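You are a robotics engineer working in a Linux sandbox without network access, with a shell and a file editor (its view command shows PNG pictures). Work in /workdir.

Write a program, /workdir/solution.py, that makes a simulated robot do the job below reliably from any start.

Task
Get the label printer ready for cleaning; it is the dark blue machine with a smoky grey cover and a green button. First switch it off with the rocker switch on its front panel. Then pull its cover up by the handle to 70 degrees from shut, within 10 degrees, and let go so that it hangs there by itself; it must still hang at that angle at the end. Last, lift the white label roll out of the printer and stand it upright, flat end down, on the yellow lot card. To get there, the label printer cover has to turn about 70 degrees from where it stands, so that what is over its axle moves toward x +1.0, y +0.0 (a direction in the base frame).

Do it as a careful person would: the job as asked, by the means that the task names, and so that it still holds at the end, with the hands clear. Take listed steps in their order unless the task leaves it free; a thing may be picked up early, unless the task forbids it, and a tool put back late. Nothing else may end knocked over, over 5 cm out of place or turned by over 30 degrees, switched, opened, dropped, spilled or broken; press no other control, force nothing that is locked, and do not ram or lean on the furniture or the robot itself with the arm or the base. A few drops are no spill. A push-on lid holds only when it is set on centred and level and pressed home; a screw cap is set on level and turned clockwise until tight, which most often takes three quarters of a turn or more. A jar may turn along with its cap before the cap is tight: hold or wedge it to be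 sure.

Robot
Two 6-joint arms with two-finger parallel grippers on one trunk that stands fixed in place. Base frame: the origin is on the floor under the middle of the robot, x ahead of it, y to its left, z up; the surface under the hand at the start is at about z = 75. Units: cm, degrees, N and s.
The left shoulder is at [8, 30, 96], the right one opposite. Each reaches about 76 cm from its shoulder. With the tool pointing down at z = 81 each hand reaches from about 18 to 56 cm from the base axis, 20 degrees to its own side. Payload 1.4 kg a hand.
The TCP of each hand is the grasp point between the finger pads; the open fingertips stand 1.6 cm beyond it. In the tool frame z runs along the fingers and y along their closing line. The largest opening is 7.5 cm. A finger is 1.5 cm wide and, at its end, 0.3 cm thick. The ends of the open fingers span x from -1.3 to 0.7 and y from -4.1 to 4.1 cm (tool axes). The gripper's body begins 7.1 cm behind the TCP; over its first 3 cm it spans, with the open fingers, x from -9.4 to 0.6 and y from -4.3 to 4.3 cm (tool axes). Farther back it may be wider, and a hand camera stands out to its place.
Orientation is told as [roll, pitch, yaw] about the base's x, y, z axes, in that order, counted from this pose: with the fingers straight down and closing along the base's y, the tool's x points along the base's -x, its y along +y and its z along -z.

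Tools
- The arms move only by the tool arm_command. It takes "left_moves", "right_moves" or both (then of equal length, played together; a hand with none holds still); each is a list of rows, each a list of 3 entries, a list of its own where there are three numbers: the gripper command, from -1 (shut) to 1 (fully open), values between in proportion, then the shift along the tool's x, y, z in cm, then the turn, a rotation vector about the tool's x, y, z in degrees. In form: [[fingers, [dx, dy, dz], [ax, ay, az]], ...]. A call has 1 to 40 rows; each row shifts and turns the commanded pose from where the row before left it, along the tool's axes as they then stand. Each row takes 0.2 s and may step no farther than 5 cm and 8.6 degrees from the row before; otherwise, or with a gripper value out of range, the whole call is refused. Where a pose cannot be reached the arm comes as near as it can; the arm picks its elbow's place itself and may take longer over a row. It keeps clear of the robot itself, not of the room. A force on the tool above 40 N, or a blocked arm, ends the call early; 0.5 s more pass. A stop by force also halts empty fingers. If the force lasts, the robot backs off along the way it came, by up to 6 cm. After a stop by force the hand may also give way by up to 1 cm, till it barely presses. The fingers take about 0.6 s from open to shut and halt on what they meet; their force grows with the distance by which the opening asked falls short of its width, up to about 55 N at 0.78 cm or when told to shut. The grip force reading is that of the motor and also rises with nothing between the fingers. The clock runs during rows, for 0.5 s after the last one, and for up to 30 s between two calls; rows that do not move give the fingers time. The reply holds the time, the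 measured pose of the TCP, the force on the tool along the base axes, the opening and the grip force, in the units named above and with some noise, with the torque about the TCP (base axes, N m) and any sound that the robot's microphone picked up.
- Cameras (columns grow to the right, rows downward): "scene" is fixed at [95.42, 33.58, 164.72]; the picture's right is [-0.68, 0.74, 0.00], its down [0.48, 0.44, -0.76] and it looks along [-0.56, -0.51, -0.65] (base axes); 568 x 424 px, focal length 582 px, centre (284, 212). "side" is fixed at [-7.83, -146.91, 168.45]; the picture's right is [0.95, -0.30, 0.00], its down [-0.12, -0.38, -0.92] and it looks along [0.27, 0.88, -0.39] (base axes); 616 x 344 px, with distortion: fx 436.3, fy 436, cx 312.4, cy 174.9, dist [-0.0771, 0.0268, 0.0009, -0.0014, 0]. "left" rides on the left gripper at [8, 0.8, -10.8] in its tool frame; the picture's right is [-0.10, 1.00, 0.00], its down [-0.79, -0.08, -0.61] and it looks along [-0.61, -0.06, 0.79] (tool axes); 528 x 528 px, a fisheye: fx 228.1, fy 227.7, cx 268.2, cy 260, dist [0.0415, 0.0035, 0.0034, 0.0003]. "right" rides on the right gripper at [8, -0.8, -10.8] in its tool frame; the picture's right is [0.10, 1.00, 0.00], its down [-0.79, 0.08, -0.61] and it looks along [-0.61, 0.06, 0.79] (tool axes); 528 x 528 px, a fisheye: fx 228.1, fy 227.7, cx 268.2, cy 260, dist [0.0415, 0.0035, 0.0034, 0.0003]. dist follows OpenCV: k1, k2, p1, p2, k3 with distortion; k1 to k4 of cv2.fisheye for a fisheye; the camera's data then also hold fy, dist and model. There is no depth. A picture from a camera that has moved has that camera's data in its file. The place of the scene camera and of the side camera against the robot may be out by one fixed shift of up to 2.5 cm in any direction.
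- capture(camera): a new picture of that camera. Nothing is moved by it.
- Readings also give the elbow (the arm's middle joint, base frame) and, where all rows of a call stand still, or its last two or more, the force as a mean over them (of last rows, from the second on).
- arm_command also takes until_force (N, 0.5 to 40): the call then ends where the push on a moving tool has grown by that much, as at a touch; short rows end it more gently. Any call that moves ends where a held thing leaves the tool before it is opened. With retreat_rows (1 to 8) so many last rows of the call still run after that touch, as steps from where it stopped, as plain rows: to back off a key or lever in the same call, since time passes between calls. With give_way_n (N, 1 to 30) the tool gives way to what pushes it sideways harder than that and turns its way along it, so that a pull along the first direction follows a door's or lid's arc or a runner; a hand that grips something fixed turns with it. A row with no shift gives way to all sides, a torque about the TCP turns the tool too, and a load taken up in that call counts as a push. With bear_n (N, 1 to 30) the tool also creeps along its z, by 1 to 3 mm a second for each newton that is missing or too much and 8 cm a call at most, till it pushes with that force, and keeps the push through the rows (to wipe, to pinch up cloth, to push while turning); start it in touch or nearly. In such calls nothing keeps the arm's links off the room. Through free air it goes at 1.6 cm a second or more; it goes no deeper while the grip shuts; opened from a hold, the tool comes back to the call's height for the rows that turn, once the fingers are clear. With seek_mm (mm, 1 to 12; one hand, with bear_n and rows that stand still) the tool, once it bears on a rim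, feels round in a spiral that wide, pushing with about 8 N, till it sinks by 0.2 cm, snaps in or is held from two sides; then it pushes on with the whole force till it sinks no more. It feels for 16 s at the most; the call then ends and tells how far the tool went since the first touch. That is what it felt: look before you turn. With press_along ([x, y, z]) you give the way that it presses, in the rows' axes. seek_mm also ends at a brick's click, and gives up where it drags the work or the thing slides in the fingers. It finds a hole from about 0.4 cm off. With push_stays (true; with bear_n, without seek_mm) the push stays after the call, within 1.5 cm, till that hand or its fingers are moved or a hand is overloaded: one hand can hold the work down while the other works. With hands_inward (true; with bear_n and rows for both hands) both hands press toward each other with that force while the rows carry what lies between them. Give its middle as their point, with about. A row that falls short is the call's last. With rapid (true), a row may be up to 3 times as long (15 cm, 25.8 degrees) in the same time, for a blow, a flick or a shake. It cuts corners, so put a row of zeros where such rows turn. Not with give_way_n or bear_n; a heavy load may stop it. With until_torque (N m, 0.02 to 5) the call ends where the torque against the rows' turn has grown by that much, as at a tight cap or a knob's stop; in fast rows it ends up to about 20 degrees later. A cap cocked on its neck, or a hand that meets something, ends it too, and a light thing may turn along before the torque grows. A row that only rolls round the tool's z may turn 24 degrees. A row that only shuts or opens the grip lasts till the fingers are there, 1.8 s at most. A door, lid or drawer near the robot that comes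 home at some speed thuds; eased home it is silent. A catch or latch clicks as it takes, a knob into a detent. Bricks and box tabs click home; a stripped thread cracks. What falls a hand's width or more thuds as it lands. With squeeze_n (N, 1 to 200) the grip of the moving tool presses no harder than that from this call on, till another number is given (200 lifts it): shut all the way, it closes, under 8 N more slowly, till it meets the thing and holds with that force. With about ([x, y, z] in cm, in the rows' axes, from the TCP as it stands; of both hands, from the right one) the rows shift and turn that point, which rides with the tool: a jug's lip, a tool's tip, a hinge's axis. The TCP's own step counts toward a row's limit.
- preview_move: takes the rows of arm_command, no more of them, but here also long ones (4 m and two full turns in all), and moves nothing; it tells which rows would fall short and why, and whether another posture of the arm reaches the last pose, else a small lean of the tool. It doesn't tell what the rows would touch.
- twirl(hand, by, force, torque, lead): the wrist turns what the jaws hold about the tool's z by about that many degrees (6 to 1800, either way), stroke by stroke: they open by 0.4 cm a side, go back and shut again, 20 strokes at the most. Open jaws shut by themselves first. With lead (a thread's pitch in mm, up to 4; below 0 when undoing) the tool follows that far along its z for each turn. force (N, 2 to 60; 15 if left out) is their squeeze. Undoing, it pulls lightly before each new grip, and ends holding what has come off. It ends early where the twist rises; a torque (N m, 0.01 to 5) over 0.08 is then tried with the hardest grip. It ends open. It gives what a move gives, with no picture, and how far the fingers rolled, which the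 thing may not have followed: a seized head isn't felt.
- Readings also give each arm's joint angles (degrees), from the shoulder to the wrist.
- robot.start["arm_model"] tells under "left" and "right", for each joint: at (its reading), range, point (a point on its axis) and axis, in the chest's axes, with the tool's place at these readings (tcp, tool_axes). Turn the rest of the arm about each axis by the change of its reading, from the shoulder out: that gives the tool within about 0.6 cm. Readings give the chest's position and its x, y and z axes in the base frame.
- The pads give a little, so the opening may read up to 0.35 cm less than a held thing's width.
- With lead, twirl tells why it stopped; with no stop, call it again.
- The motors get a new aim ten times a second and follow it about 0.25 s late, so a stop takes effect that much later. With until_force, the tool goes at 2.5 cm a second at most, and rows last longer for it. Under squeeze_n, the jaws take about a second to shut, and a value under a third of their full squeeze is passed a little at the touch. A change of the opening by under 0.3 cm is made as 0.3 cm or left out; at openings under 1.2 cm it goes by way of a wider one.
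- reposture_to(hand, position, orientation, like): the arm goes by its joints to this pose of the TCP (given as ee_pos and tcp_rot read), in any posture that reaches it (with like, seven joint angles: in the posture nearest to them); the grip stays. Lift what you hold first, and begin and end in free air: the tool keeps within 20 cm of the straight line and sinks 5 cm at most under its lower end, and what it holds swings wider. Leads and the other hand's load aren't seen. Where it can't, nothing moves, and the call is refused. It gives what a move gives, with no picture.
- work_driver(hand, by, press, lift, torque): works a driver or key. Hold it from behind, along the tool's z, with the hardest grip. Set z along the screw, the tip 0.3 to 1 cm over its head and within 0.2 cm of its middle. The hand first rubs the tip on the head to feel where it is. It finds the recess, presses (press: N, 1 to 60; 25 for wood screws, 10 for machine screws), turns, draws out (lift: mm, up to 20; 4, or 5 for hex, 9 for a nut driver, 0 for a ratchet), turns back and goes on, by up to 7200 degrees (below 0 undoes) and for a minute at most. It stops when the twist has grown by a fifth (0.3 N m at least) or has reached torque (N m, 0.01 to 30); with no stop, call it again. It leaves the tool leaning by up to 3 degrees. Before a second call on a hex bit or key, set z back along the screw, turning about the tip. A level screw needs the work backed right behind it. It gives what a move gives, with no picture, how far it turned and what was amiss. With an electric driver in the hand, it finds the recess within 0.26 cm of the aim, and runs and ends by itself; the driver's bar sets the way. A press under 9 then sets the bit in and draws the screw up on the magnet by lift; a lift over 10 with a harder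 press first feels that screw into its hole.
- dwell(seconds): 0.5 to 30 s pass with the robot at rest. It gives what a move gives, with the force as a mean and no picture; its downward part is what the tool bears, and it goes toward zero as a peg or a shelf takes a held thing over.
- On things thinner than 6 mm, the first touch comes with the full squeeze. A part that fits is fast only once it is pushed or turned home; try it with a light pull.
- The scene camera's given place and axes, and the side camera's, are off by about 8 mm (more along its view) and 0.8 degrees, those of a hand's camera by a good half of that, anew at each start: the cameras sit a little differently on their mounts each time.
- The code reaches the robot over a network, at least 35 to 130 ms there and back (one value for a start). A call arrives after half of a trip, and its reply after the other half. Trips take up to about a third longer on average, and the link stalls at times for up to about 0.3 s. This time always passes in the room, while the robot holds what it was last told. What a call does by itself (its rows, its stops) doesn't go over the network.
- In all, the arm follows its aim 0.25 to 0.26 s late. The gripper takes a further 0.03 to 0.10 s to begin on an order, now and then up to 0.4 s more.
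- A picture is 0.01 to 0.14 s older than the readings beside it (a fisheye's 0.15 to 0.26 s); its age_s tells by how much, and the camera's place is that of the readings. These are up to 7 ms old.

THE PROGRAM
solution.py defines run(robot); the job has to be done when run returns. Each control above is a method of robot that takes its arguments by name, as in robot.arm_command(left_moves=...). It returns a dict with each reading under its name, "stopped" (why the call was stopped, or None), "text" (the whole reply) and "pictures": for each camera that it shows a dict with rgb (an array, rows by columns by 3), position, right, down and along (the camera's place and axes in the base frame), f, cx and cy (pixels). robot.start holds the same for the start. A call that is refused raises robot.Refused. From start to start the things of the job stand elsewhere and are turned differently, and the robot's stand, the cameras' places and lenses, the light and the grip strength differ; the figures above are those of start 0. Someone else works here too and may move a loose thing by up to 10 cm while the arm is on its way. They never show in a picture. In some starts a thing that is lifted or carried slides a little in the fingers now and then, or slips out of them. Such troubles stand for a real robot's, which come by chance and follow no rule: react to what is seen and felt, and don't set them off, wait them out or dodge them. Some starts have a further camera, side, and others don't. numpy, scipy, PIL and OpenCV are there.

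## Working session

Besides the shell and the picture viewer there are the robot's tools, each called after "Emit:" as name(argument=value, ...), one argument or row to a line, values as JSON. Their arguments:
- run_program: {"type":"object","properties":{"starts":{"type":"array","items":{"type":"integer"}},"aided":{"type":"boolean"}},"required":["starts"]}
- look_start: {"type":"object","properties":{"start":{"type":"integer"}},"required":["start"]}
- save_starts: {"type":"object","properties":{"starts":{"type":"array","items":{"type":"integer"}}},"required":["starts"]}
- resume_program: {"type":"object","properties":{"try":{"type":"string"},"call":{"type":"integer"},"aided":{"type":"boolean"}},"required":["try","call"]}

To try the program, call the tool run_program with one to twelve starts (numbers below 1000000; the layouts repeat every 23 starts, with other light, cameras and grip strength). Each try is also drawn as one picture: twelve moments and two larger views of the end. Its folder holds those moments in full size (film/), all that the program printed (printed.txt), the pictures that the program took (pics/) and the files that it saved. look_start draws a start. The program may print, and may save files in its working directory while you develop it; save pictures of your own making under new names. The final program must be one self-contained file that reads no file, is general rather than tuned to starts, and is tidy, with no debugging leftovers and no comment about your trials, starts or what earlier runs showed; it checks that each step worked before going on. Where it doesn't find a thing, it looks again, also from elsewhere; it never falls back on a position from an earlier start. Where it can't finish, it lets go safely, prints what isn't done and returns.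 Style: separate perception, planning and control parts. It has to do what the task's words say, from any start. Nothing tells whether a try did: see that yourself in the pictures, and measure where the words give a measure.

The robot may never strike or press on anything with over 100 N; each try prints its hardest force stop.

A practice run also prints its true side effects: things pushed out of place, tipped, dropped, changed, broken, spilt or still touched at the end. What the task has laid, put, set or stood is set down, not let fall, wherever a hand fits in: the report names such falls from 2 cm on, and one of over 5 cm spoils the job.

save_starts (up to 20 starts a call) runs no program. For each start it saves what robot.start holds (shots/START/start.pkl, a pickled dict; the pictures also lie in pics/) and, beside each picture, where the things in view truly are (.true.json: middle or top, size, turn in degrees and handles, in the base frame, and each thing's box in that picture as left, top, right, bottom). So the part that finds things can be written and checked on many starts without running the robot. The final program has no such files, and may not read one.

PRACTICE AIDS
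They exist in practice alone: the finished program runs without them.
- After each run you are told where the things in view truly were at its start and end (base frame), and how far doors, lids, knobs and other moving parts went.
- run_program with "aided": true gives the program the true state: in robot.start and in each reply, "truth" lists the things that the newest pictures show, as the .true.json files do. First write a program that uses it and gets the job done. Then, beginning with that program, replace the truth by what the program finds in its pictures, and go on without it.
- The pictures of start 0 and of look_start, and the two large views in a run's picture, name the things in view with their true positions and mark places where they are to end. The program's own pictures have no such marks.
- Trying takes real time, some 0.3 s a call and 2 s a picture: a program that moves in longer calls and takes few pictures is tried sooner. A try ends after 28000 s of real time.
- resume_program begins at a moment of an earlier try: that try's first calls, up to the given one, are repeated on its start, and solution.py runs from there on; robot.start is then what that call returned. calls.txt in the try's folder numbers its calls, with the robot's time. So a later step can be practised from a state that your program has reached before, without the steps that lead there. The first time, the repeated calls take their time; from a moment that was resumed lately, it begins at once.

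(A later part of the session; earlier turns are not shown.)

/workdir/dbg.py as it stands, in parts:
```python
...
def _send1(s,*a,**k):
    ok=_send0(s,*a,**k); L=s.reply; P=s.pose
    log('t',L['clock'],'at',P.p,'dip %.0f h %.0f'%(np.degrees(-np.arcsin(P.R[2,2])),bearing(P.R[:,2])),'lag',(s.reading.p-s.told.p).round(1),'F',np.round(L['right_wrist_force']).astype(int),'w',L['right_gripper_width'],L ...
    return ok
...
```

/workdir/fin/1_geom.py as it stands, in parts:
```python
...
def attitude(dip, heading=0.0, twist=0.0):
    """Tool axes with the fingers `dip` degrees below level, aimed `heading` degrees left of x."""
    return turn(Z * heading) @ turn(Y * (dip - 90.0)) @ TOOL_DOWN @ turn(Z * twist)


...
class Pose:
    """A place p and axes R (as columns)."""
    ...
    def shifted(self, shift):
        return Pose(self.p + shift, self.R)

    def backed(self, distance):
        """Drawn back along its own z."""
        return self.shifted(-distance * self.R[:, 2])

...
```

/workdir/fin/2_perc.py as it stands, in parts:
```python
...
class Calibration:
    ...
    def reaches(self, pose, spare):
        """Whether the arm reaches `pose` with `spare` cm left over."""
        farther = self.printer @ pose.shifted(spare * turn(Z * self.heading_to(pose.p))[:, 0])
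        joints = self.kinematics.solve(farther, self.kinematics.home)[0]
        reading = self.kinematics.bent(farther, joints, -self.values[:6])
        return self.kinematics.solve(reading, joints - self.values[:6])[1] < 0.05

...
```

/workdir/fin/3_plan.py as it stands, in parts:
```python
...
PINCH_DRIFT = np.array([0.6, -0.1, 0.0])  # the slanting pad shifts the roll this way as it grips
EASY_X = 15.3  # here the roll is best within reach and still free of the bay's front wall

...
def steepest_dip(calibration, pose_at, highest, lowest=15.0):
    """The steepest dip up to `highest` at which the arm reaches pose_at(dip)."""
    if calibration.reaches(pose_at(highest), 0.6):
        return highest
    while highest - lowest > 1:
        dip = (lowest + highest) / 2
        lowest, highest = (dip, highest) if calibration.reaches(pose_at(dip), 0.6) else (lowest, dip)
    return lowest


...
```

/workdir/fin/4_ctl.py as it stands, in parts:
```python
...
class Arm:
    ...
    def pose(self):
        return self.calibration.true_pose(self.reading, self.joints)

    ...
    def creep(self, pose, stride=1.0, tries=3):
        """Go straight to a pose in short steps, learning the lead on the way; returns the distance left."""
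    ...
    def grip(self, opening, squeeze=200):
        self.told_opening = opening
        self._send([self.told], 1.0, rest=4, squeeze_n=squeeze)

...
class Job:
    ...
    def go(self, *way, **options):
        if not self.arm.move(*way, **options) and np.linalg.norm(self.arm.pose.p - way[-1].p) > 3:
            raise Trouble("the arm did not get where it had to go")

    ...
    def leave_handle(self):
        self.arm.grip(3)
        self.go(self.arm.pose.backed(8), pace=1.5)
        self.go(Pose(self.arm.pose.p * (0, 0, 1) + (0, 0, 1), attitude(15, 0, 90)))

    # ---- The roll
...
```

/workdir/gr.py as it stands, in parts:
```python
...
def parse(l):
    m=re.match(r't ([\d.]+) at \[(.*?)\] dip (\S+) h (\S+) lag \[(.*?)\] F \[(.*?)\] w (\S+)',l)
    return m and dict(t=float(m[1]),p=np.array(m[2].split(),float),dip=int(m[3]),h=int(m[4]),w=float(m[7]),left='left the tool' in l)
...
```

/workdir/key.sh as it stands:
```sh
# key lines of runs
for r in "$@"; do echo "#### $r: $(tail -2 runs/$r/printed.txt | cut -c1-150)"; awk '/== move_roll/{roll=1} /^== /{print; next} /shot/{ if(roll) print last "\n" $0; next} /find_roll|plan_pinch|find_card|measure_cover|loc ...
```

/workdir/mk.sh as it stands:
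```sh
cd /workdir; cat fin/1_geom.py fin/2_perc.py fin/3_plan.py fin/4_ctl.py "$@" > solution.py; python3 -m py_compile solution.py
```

```bash
cd /workdir; python3 - <<'E'
s=open('fin/4_ctl.py').read()
s=s.replace('''        self.arm.grip(3)
        self.go(self.arm.pose.backed(8), pace=1.5)
        self.go(Pose(self.arm.pose.p * (0, 0, 1) + (0, 0, 1), attitude(15, 0, 90)))
''','''        """Draw the open fingers off the bar, a little upward because the arm sags as it comes back."""
        arm = self.arm
        arm.grip(3)
        arm.creep(arm.pose.backed(3).shifted(0.8 * Z), stride=0.8, tries=0)
        self.go(arm.pose.backed(5).shifted(Z), pace=1.5)
        self.go(Pose((0, 0, arm.pose.p[2]), attitude(15, 0, 90)))
''')
open('fin/4_ctl.py','w').write(s)
s=open('fin/3_plan.py').read()
s=s.replace("calibration.reaches(pose_at(highest), 0.6)","calibration.reaches(pose_at(highest), SPARE_REACH)").replace("calibration.reaches(pose_at(dip), 0.6)","calibration.reaches(pose_at(dip), SPARE_REACH)")
s=s.replace("EASY_X = 15.3","SPARE_REACH = 0.8\nEASY_X = 15.3")
open('fin/3_plan.py','w').write(s)
s=open('dbg.py').read()
s=s.replace("np.arcsin(P.R[2,2])","np.arcsin(np.clip(P.R[2,2],-1,1))").replace("'right joints')","'right joints','stops so far')")
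open('dbg.py','w').write(s)
E
cat > e2.py <<'E'

_on=is_on_card; _n=[0]
def is_on_card(r,c):
    _n[0]+=1; return _n[0]>1 and _on(r,c)
E
bash mk.sh dbg.py e2.py
```

```text
(no output)
```

Emit:
run_program(
  starts=[17,20,22,23],
  aided=true,
)

```text
start 17: the program ran to its end; ended at 214 s after 171 calls; force stops 0; side effects: none; picture: runs/021_start17/film.png
truly, at the start (base frame, cm): label printer power switch middle [48.2, -1.2, 82.8], turned to 50.0 degrees (shut 0.0, open 50.0); label printer cover middle [67.9, -10.0, 92.8], turned to -0.0 degrees (shut 0.0, open 100.0); lot card middle [29.0, -7.0, 75.0], turned -85.0 degrees; date coder heat switch middle [47.3, 34.0, 81.8], turned to -0.0 degrees (shut 0.0, open 50.0); check weigher power switch middle [49.2, -37.2, 82.8], turned to 50.0 degrees (shut 0.0, open 50.0); pre-inked stamp middle [35.0, -21.0, 78.9], turned -90.0 degrees; label printer print button middle [49.0, -17.8, 82.9], slid to -0.0 (shut 0.0, open 0.5); packing list middle [32.0, 20.0, 75.0], its own corners [[23.9, 10.0, 75.0], [38.6, 9.0, 75.0], [40.1, 30.0, 75.0], [25.4, 31.0, 75.0]], 100% lying open; sample pouch middle [32.0, 52.0, 75.2]; check weigher tare button middle [50.0, -58.0, 82.9], slid to -0.0 (shut 0.0, open 0.5); check weigher pan middle [65.5, -48.0, 86.8], slid to -0.0 (shut -0.3, open 1.1); pouch sealer time dial middle [47.9, 62.0, 82.2], turned to 0.0 degrees (shut 0.0, open 120.0); date coder arm middle [70.0, 24.0, 105.8], turned to -0.0 degrees (shut 0.0, open 34.0); pouch sealer power switch middle [48.2, 69.5, 82.8], turned to 50.0 degrees (shut 0.0, open 50.0); sample pouch middle [32.0, 68.0, 75.2]; code scanner power switch middle [49.2, -72.0, 82.8], turned to 50.0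 degrees (shut 0.0, open 50.0)
truly, at the end (base frame, cm): label printer power switch middle [47.3, -1.2, 81.8], turned to -0.0 degrees (shut 0.0, open 50.0); label printer cover middle [75.4, -10.0, 101.7], turned to 68.4 degrees (shut 0.0, open 100.0); started label roll middle [29.7, -6.3, 77.8], turned -60.0 degrees; lot card middle [30.0, -6.2, 75.0], turned -86.0 degrees; date coder heat switch middle [47.3, 34.0, 81.8], turned to -0.0 degrees (shut 0.0, open 50.0); packing list middle [32.0, 20.0, 75.0], its own corners [[23.9, 10.0, 75.0], [38.6, 9.0, 75.0], [40.1, 30.0, 75.0], [25.4, 31.0, 75.0]], 100% lying open; label printer print button middle [49.0, -17.8, 82.9], slid to -0.0 (shut 0.0, open 0.5); sample pouch middle [32.0, 52.0, 75.2]; pre-inked stamp middle [35.0, -21.0, 78.9], turned -90.0 degrees; pouch sealer time dial middle [47.9, 62.0, 82.2], turned to 0.0 degrees (shut 0.0, open 120.0); date coder arm middle [70.0, 24.0, 105.8], turned to -0.0 degrees (shut 0.0, open 34.0); check weigher power switch middle [49.2, -37.2, 82.8], turned to 50.0 degrees (shut 0.0, open 50.0); pouch sealer power switch middle [48.2, 69.5, 82.8], turned to 50.0 degrees (shut 0.0, open 50.0); sample pouch middle [32.0, 68.0, 75.2]
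truly, parts that move: label printer power switch turns from 0 (shut) to 50 (open) degrees: 50 at the start, -0 to 50 on the way, -0 at the end; label printer cover turns from 0 (shut) to 100 (open) degrees: -0 at the start, -0 to 68.6 on the way, 68.4 at the end; date coder heat switch turns from 0 (shut) to 50 (open) degrees: -0 at the start, -0 to -0 on the way, -0 at the end; check weigher power switch turns from 0 (shut) to 50 (open) degrees: 50 at the start, 50 to 50 on the way, 50 at the end; label printer print button slides from 0 (shut) to 5 (open) mm: -0 at the start, -0 to -0 on the way, -0 at the end; check weigher tare button slides from 0 (shut) to 5 (open) mm: -0 at the start, -0 to -0 on the way, -0 at the end; check weigher pan slides from -3 (shut) to 11 (open) mm: -0 at the start, -0 to -0 on the way, -0 at the end; pouch sealer time dial turns from 0 (shut) to 120 (open) degrees: 0 at the start, 0 to 0 on the way, 0 at the end
The printer is off, its cover hangs at 70 degrees and the roll stands on the lot card.

start 20: the program ran to its end; ended at 183 s after 149 calls; force stops 0; side effects: none; picture: runs/021_start20/film.png
truly, at the start (base frame, cm): label printer power switch middle [48.2, -1.2, 82.8], turned to 50.0 degrees (shut 0.0, open 50.0); label printer cover middle [67.9, -10.0, 92.8], turned to -0.0 degrees (shut 0.0, open 100.0); lot card middle [29.0, -7.0, 75.0], turned -85.0 degrees; date coder heat switch middle [47.3, 34.0, 81.8], turned to -0.0 degrees (shut 0.0, open 50.0); check weigher power switch middle [49.2, -37.2, 82.8], turned to 50.0 degrees (shut 0.0, open 50.0); pre-inked stamp middle [35.0, -21.0, 78.9], turned -90.0 degrees; label printer print button middle [49.0, -17.8, 82.9], slid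 to -0.0 (shut 0.0, open 0.5); packing list middle [32.0, 20.0, 75.0], its own corners [[23.9, 10.0, 75.0], [38.6, 9.0, 75.0], [40.1, 30.0, 75.0], [25.4, 31.0, 75.0]], 100% lying open; sample pouch middle [32.0, 52.0, 75.2]; check weigher tare button middle [50.0, -58.0, 82.9], slid to -0.0 (shut 0.0, open 0.5); check weigher pan middle [65.5, -48.0, 86.8], slid to -0.0 (shut -0.3, open 1.1); pouch sealer time dial middle [47.9, 62.0, 82.2], turned to 0.0 degrees (shut 0.0, open 120.0); date coder arm middle [70.0, 24.0, 105.8], turned to -0.0 degrees (shut 0.0, open 34.0); pouch sealer power switch middle [48.2, 69.5, 82.8], turned to 50.0 degrees (shut 0.0, open 50.0); sample pouch middle [32.0, 68.0, 75.2]; code scanner power switch middle [49.2, -72.0, 82.8], turned to 50.0 degrees (shut 0.0, open 50.0)
truly, at the end (base frame, cm): label printer power switch middle [47.3, -1.2, 81.8], turned to -0.0 degrees (shut 0.0, open 50.0); label printer cover middle [75.6, -10.0, 101.8], turned to 69.5 degrees (shut 0.0, open 100.0); started label roll middle [29.9, -6.5, 77.8], turned -34.0 degrees; lot card middle [29.6, -6.3, 75.0], turned -86.0 degrees; date coder heat switch middle [47.3, 34.0, 81.8], turned to -0.0 degrees (shut 0.0, open 50.0); packing list middle [32.0, 20.0, 75.0], its own corners [[23.9, 10.0, 75.0], [38.6, 9.0, 75.0], [40.1, 30.0, 75.0], [25.4, 31.0, 75.0]], 100% lying open; label printer print button middle [49.0, -17.8, 82.9], slid to -0.0 (shut 0.0, open 0.5); sample pouch middle [32.0, 52.0, 75.2]; pre-inked stamp middle [35.0, -21.0, 78.9], turned -90.0 degrees; pouch sealer time dial middle [47.9, 62.0, 82.2], turned to 0.0 degrees (shut 0.0, open 120.0); date coder arm middle [70.0, 24.0, 105.8], turned to -0.0 degrees (shut 0.0, open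 34.0); check weigher power switch middle [49.2, -37.2, 82.8], turned to 50.0 degrees (shut 0.0, open 50.0); pouch sealer power switch middle [48.2, 69.5, 82.8], turned to 50.0 degrees (shut 0.0, open 50.0); sample pouch middle [32.0, 68.0, 75.2]
truly, parts that move: label printer power switch turns from 0 (shut) to 50 (open) degrees: 50 at the start, -0 to 50 on the way, -0 at the end; label printer cover turns from 0 (shut) to 100 (open) degrees: -0 at the start, -0 to 69.6 on the way, 69.5 at the end; date coder heat switch turns from 0 (shut) to 50 (open) degrees: -0 at the start, -0 to -0 on the way, -0 at the end; check weigher power switch turns from 0 (shut) to 50 (open) degrees: 50 at the start, 50 to 50 on the way, 50 at the end; label printer print button slides from 0 (shut) to 5 (open) mm: -0 at the start, -0 to -0 on the way, -0 at the end; check weigher tare button slides from 0 (shut) to 5 (open) mm: -0 at the start, -0 to -0 on the way, -0 at the end; check weigher pan slides from -3 (shut) to 11 (open) mm: -0 at the start, -0 to -0 on the way, -0 at the end; pouch sealer time dial turns from 0 (shut) to 120 (open) degrees: 0 at the start, 0 to 0 on the way, 0 at the end
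The printer is off, its cover hangs at 69 degrees and the roll stands on the lot card.

start 22: the program ran to its end; ended at 237 s after 168 calls; force stops 0; side effects: none; picture: runs/021_start22/film.png
truly, at the start (base frame, cm): label printer power switch middle [48.2, -1.2, 82.8], turned to 50.0 degrees (shut 0.0, open 50.0); label printer cover middle [67.9, -10.0, 92.8], turned to -0.0 degrees (shut 0.0, open 100.0); lot card middle [29.0, -7.0, 75.0], turned -85.0 degrees; date coder heat switch middle [47.3, 34.0, 81.8], turned to -0.0 degrees (shut 0.0, open 50.0); check weigher power switch middle [49.2, -37.2, 82.8], turned to 50.0 degrees (shut 0.0, open 50.0); pre-inked stamp middle [35.0, -21.0, 78.9], turned -90.0 degrees; label printer print button middle [49.0, -17.8, 82.9], slid to -0.0 (shut 0.0, open 0.5); packing list middle [32.0, 20.0, 75.0], its own corners [[23.9, 10.0, 75.0], [38.6, 9.0, 75.0], [40.1, 30.0, 75.0], [25.4, 31.0, 75.0]], 100% lying open; sample pouch middle [32.0, 52.0, 75.2]; check weigher tare button middle [50.0, -58.0, 82.9], slid to -0.0 (shut 0.0, open 0.5); check weigher pan middle [65.5, -48.0, 86.8], slid to -0.0 (shut -0.3, open 1.1); pouch sealer time dial middle [47.9, 62.0, 82.2], turned to 0.0 degrees (shut 0.0, open 120.0); date coder arm middle [70.0, 24.0, 105.8], turned to -0.0 degrees (shut 0.0, open 34.0); pouch sealer power switch middle [48.2, 69.5, 82.8], turned to 50.0 degrees (shut 0.0, open 50.0); sample pouch middle [32.0, 68.0, 75.2]; code scanner power switch middle [49.2, -72.0, 82.8], turned to 50.0 degrees (shut 0.0, open 50.0)
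truly, at the end (base frame, cm): label printer power switch middle [47.3, -1.2, 81.8], turned to -0.0 degrees (shut 0.0, open 50.0); label printer cover middle [75.4, -10.0, 101.7], turned to 68.2 degrees (shut 0.0, open 100.0); started label roll middle [29.2, -6.8, 77.8], turned -74.0 degrees; lot card middle [29.4, -6.7, 75.0], turned -85.0 degrees; date coder heat switch middle [47.3, 34.0, 81.8], turned to -0.0 degrees (shut 0.0, open 50.0); packing list middle [32.0, 20.0, 75.0], its own corners [[23.9, 10.0, 75.0], [38.6, 9.0, 75.0], [40.1, 30.0, 75.0], [25.4, 31.0, 75.0]], 100% lying open; label printer print button middle [49.0, -17.8, 82.9], slid to -0.0 (shut 0.0, open 0.5); sample pouch middle [32.0, 52.0, 75.2]; pre-inked stamp middle [35.0, -21.0, 78.9], turned -90.0 degrees; pouch sealer time dial middle [47.9, 62.0, 82.2], turned to 0.0 degrees (shut 0.0, open 120.0); date coder arm middle [70.0, 24.0, 105.8], turned to -0.0 degrees (shut 0.0, open 34.0); check weigher power switch middle [49.2, -37.2, 82.8], turned to 50.0 degrees (shut 0.0, open 50.0); pouch sealer power switch middle [48.2, 69.5, 82.8], turned to 50.0 degrees (shut 0.0, open 50.0); sample pouch middle [32.0, 68.0, 75.2]
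truly, parts that move: label printer power switch turns from 0 (shut) to 50 (open) degrees: 50 at the start, -0 to 50 on the way, -0 at the end; label printer cover turns from 0 (shut) to 100 (open) degrees: -0 at the start, -0 to 68.3 on the way, 68.2 at the end; date coder heat switch turns from 0 (shut) to 50 (open) degrees: -0 at the start, -0 to -0 on the way, -0 at the end; check weigher power switch turns from 0 (shut) to 50 (open) degrees: 50 at the start, 50 to 50 on the way, 50 at the end; label printer print button slides from 0 (shut) to 5 (open) mm: -0 at the start, -0 to -0 on the way, -0 at the end; check weigher tare button slides from 0 (shut) to 5 (open) mm: -0 at the start, -0 to -0 on the way, -0 at the end; check weigher pan slides from -3 (shut) to 11 (open) mm: -0 at the start, -0 to -0 on the way, -0 at the end; pouch sealer time dial turns from 0 (shut) to 120 (open) degrees: 0 at the start, 0 to 0 on the way, 0 at the end
The printer is off, its cover hangs at 71 degrees and the roll stands on the lot card.

start 23: the program ran to its end; ended at 225 s after 204 calls; force stops 0; side effects: none; picture: runs/021_start23/film.png
truly, at the start (base frame, cm): label printer power switch middle [43.2, -6.2, 82.8], turned to 50.0 degrees (shut 0.0, open 50.0); label printer cover middle [62.9, -15.0, 92.8], turned to -0.0 degrees (shut 0.0, open 100.0); lot card middle [24.0, -12.0, 75.0], turned -85.0 degrees; date coder heat switch middle [42.3, 29.0, 81.8], turned to -0.0 degrees (shut 0.0, open 50.0); label printer print button middle [44.0, -22.8, 82.9], slid to -0.0 (shut 0.0, open 0.5); check weigher power switch middle [44.2, -42.2, 82.8], turned to 50.0 degrees (shut 0.0, open 50.0); pre-inked stamp middle [30.0, -26.0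, 78.9], turned -90.0 degrees; packing list middle [27.0, 15.0, 75.0], its own corners [[18.9, 5.0, 75.0], [33.6, 4.0, 75.0], [35.1, 25.0, 75.0], [20.4, 26.0, 75.0]], 100% lying open; sample pouch middle [27.0, 47.0, 75.2]; pouch sealer time dial middle [42.9, 57.0, 82.2], turned to 0.0 degrees (shut 0.0, open 120.0); check weigher pan middle [60.5, -53.0, 86.8], slid to -0.0 (shut -0.3, open 1.1); date coder arm middle [65.0, 19.0, 105.8], turned to -0.0 degrees (shut 0.0, open 34.0); check weigher tare button middle [45.0, -63.0, 82.9], slid to -0.0 (shut 0.0, open 0.5); pouch sealer power switch middle [43.2, 64.5, 82.8], turned to 50.0 degrees (shut 0.0, open 50.0); sample pouch middle [27.0, 63.0, 75.2]; pouch sealer arm middle [62.4, 60.0, 96.4], turned to -0.0 degrees (shut 0.0, open 32.0)
truly, at the end (base frame, cm): label printer power switch middle [42.3, -6.2, 81.8], turned to -0.0 degrees (shut 0.0, open 50.0); label printer cover middle [70.6, -15.0, 101.8], turned to 69.4 degrees (shut 0.0, open 100.0); started label roll middle [24.5, -12.2, 77.8], turned 85.0 degrees; lot card middle [24.2, -12.0, 75.0], turned -85.0 degrees; date coder heat switch middle [42.3, 29.0, 81.8], turned to -0.0 degrees (shut 0.0, open 50.0); packing list middle [27.0, 15.0, 75.0], its own corners [[18.9, 5.0, 75.0], [33.6, 4.0, 75.0], [35.1, 25.0, 75.0], [20.4, 26.0, 75.0]], 100% lying open; sample pouch middle [27.0, 47.0, 75.2]; label printer print button middle [44.0, -22.8, 82.9], slid to -0.0 (shut 0.0, open 0.5); pouch sealer time dial middle [42.9, 57.0, 82.2], turned to 0.0 degrees (shut 0.0, open 120.0); pre-inked stamp middle [30.0, -26.0, 78.9], turned -90.0 degrees; date coder arm middle [65.0, 19.0, 105.8], turned to -0.0 degrees (shut 0.0, open 34.0); pouch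 sealer power switch middle [43.2, 64.5, 82.8], turned to 50.0 degrees (shut 0.0, open 50.0); check weigher power switch middle [44.2, -42.2, 82.8], turned to 50.0 degrees (shut 0.0, open 50.0); sample pouch middle [27.0, 63.0, 75.2]; pouch sealer arm middle [62.4, 60.0, 96.4], turned to -0.0 degrees (shut 0.0, open 32.0)
truly, parts that move: label printer power switch turns from 0 (shut) to 50 (open) degrees: 50 at the start, -0 to 50 on the way, -0 at the end; label printer cover turns from 0 (shut) to 100 (open) degrees: -0 at the start, -0 to 69.5 on the way, 69.4 at the end; date coder heat switch turns from 0 (shut) to 50 (open) degrees: -0 at the start, -0 to -0 on the way, -0 at the end; label printer print button slides from 0 (shut) to 5 (open) mm: -0 at the start, -0 to -0 on the way, -0 at the end; check weigher power switch turns from 0 (shut) to 50 (open) degrees: 50 at the start, 50 to 50 on the way, 50 at the end; pouch sealer time dial turns from 0 (shut) to 120 (open) degrees: 0 at the start, 0 to 0 on the way, 0 at the end; check weigher pan slides from -3 (shut) to 11 (open) mm: -0 at the start, -0 to -0 on the way, -0 at the end; date coder arm turns from 0 (shut) to 34 (open) degrees: -0 at the start, -0 to -0 on the way, -0 at the end
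The printer is off, its cover hangs at 71 degrees and the roll stands on the lot card.
```

```bash
cd /workdir; python3 gr.py 021; grep -c "^t" runs/021_*/log.txt; for r in 021_start22 021_start23; do bash key.sh $r | grep -v "^t .*F \[.*\] w [0-9.]* *$\|shot" | cut -c1-110 | tr '\n' ';'; echo; done
```

```text
021_start17  dip 51 rel [-0.15 -2.57 -0.78] gripshift [ 0.15  0.06 -0.15] 1.98 1.98 1.98 1.98 tilt 2 dz 0.22
021_start17  dip 52 rel [-0.01 -2.46 -0.84] gripshift [ 0.26 -0.01  0.02] 2.13 2.13 2.13 2.13 tilt 1 dz 1.36
021_start20  dip 54 rel [ 0.06 -2.49 -1.5 ] gripshift [ 0.07 -0.08 -0.1 ] 2.69 2.69 2.69 2.67 tilt 3 dz 2.06
021_start20  dip 53 rel [-0.06 -2.47 -0.82] gripshift [ 0.   -0.06  0.  ] 2.30 2.30 2.30 2.30 tilt 1 dz 1.63
021_start22  dip 54 rel [-0.05 -2.48 -1.06] gripshift [ 0.28 -0.    0.09] 2.29 2.29 2.29 2.29 tilt 2 dz 0.91
021_start22  dip 53 rel [-0.02 -2.44 -0.83] gripshift [ 0.1  -0.03  0.  ] 2.52 2.52 2.52 2.52 tilt 1 dz 1.46
021_start23  dip 54 rel [ 0.16 -2.43 -0.86] gripshift [0.1  0.01 0.04] 2.09 2.05 2.05 2.05 tilt 1 dz 0.63
021_start23  dip 52 rel [-0.11 -2.42 -0.97] gripshift [ 0.11 -0.07  0.  ] 2.20 2.20 2.20 2.20 tilt 1 dz 1.27
runs/021_start17/log.txt:147
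runs/021_start20/log.txt:127
runs/021_start22/log.txt:144
runs/021_start23/log.txt:151
#### 021_start22: The printer is off, its cover hangs at 71 degrees and the roll stands on the lot card.;== switch_off;== push_switch;t 27.4 at [-2.37  8.93  2.01] dip 51 h 1  F [ 3 -3 12] w 0.0  ['heard: click'];== raise_cover;== take_handle;== swing_cover;== leave_handle;     measure_cover -> 71.00;== move_roll;     find_card -> P[-20.08   3.13  -6.06]/[0. 0. 5.];== search_roll;     find_roll -> [14.12 -4.1   8.91];     plan_pinch -> None;== drag [14.12 -4.1   8.91];     find_roll -> [14.14 -4.19  8.91];== search_roll;     find_roll -> [15.19 -1.26  8.94];     plan_pinch -> (54 1.35);== pinch [15.19 -1.26  8.94] 54 1.35;     locate None;     find_roll -> [15.19 -1.35  9.02];== set_down;== hover 9;     find_card -> P[-20.16   3.07  -6.36]/[0. 0. 5.];== release_roll 4.50;     find_roll -> [-19.7    3.56  -0.44];     find_card -> P[-19.97   3.2   -6.08]/[0. 0. 5.];== fetch_from_table [-19.7    3.56  -0.44];== pinch [-19.7    3.56  -0.44] 52 40;     find_roll -> [-19.84   3.17  -1.03];== set_down;== hover 9;     find_card -> P[-20.03   3.14  -6.33]/[0. 0. 5.];== release_roll 4.50;     find_roll -> [-19.76   3.38  -0.41];     find_card -> P[-19.72   3.37  -6.01]/[0. 0. 4.];== raise_cover;     measure_cover -> 71.00;
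#### 021_start23: The printer is off, its cover hangs at 71 degrees and the roll stands on the lot card.;== switch_off;== push_switch;t 22.0 at [-2.2   8.62  2.29] dip 51 h 0  F [ 7 -1  8] w 0.0  ['heard: click'];== raise_cover;== take_handle;== swing_cover;== leave_handle;     measure_cover -> 71.00;== move_roll;     find_card -> P[-20.1    3.18  -6.  ]/[0. 0. 5.];== search_roll;     find_roll -> [21.63  5.97  8.83];     plan_pinch -> None;== drag [21.63  5.97  8.83];     locate None;     find_roll -> [21.36  6.74  9.11];== search_roll;     find_roll -> [15.87 -0.87  9.02];     plan_pinch -> (54 -2.54);== pinch [15.87 -0.87  9.02] 54 -2.54;     find_roll -> [16.07 -1.02  8.87];== set_down;== hover 9;     find_card -> P[-20.01   2.99  -6.32]/[0. 0. 5.];== release_roll 4.50;     find_roll -> [-19.46   3.4   -0.44];     find_card -> P[-20.09   3.21  -6.08]/[0. 0. 4.];== fetch_from_table [-19.46   3.4   -0.44];== pinch [-19.46   3.4   -0.44] 52 60;     find_roll -> [-19.49   3.18  -0.95];== set_down;== hover 9;     find_card -> P[-19.82   2.93  -6.36]/[0. 0. 5.];== release_roll 4.50;     find_roll -> [-19.39   3.13  -0.41];     find_card -> P[-19.82   3.21  -6.08]/[0. 0. 5.];== raise_cover;     measure_cover -> 71.00;
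```

```bash
cd /workdir; bash mk.sh; awk 'length>120{print FILENAME": "FNR": "length}' solution.py; python3 - <<'E'
import ast,re
s=open('solution.py').read(); t=ast.parse(s)
names=set()
for n in ast.walk(t):
    if isinstance(n,(ast.FunctionDef,ast.ClassDef)): names.add(n.name)
    if isinstance(n,ast.Name) and isinstance(n.ctx,ast.Store): names.add(n.id)
print([n for n in names if len(re.findall(r'\b'+n+r'\b',s))<2])
E
python3 -m pyflakes solution.py 2>&1 | head -3; wc -l solution.py; mkdir -p keep; cp solution.py keep/v1.py
```

```text
['run', '__matmul__']
python3.13: No module named pyflakes
1261 solution.py
```

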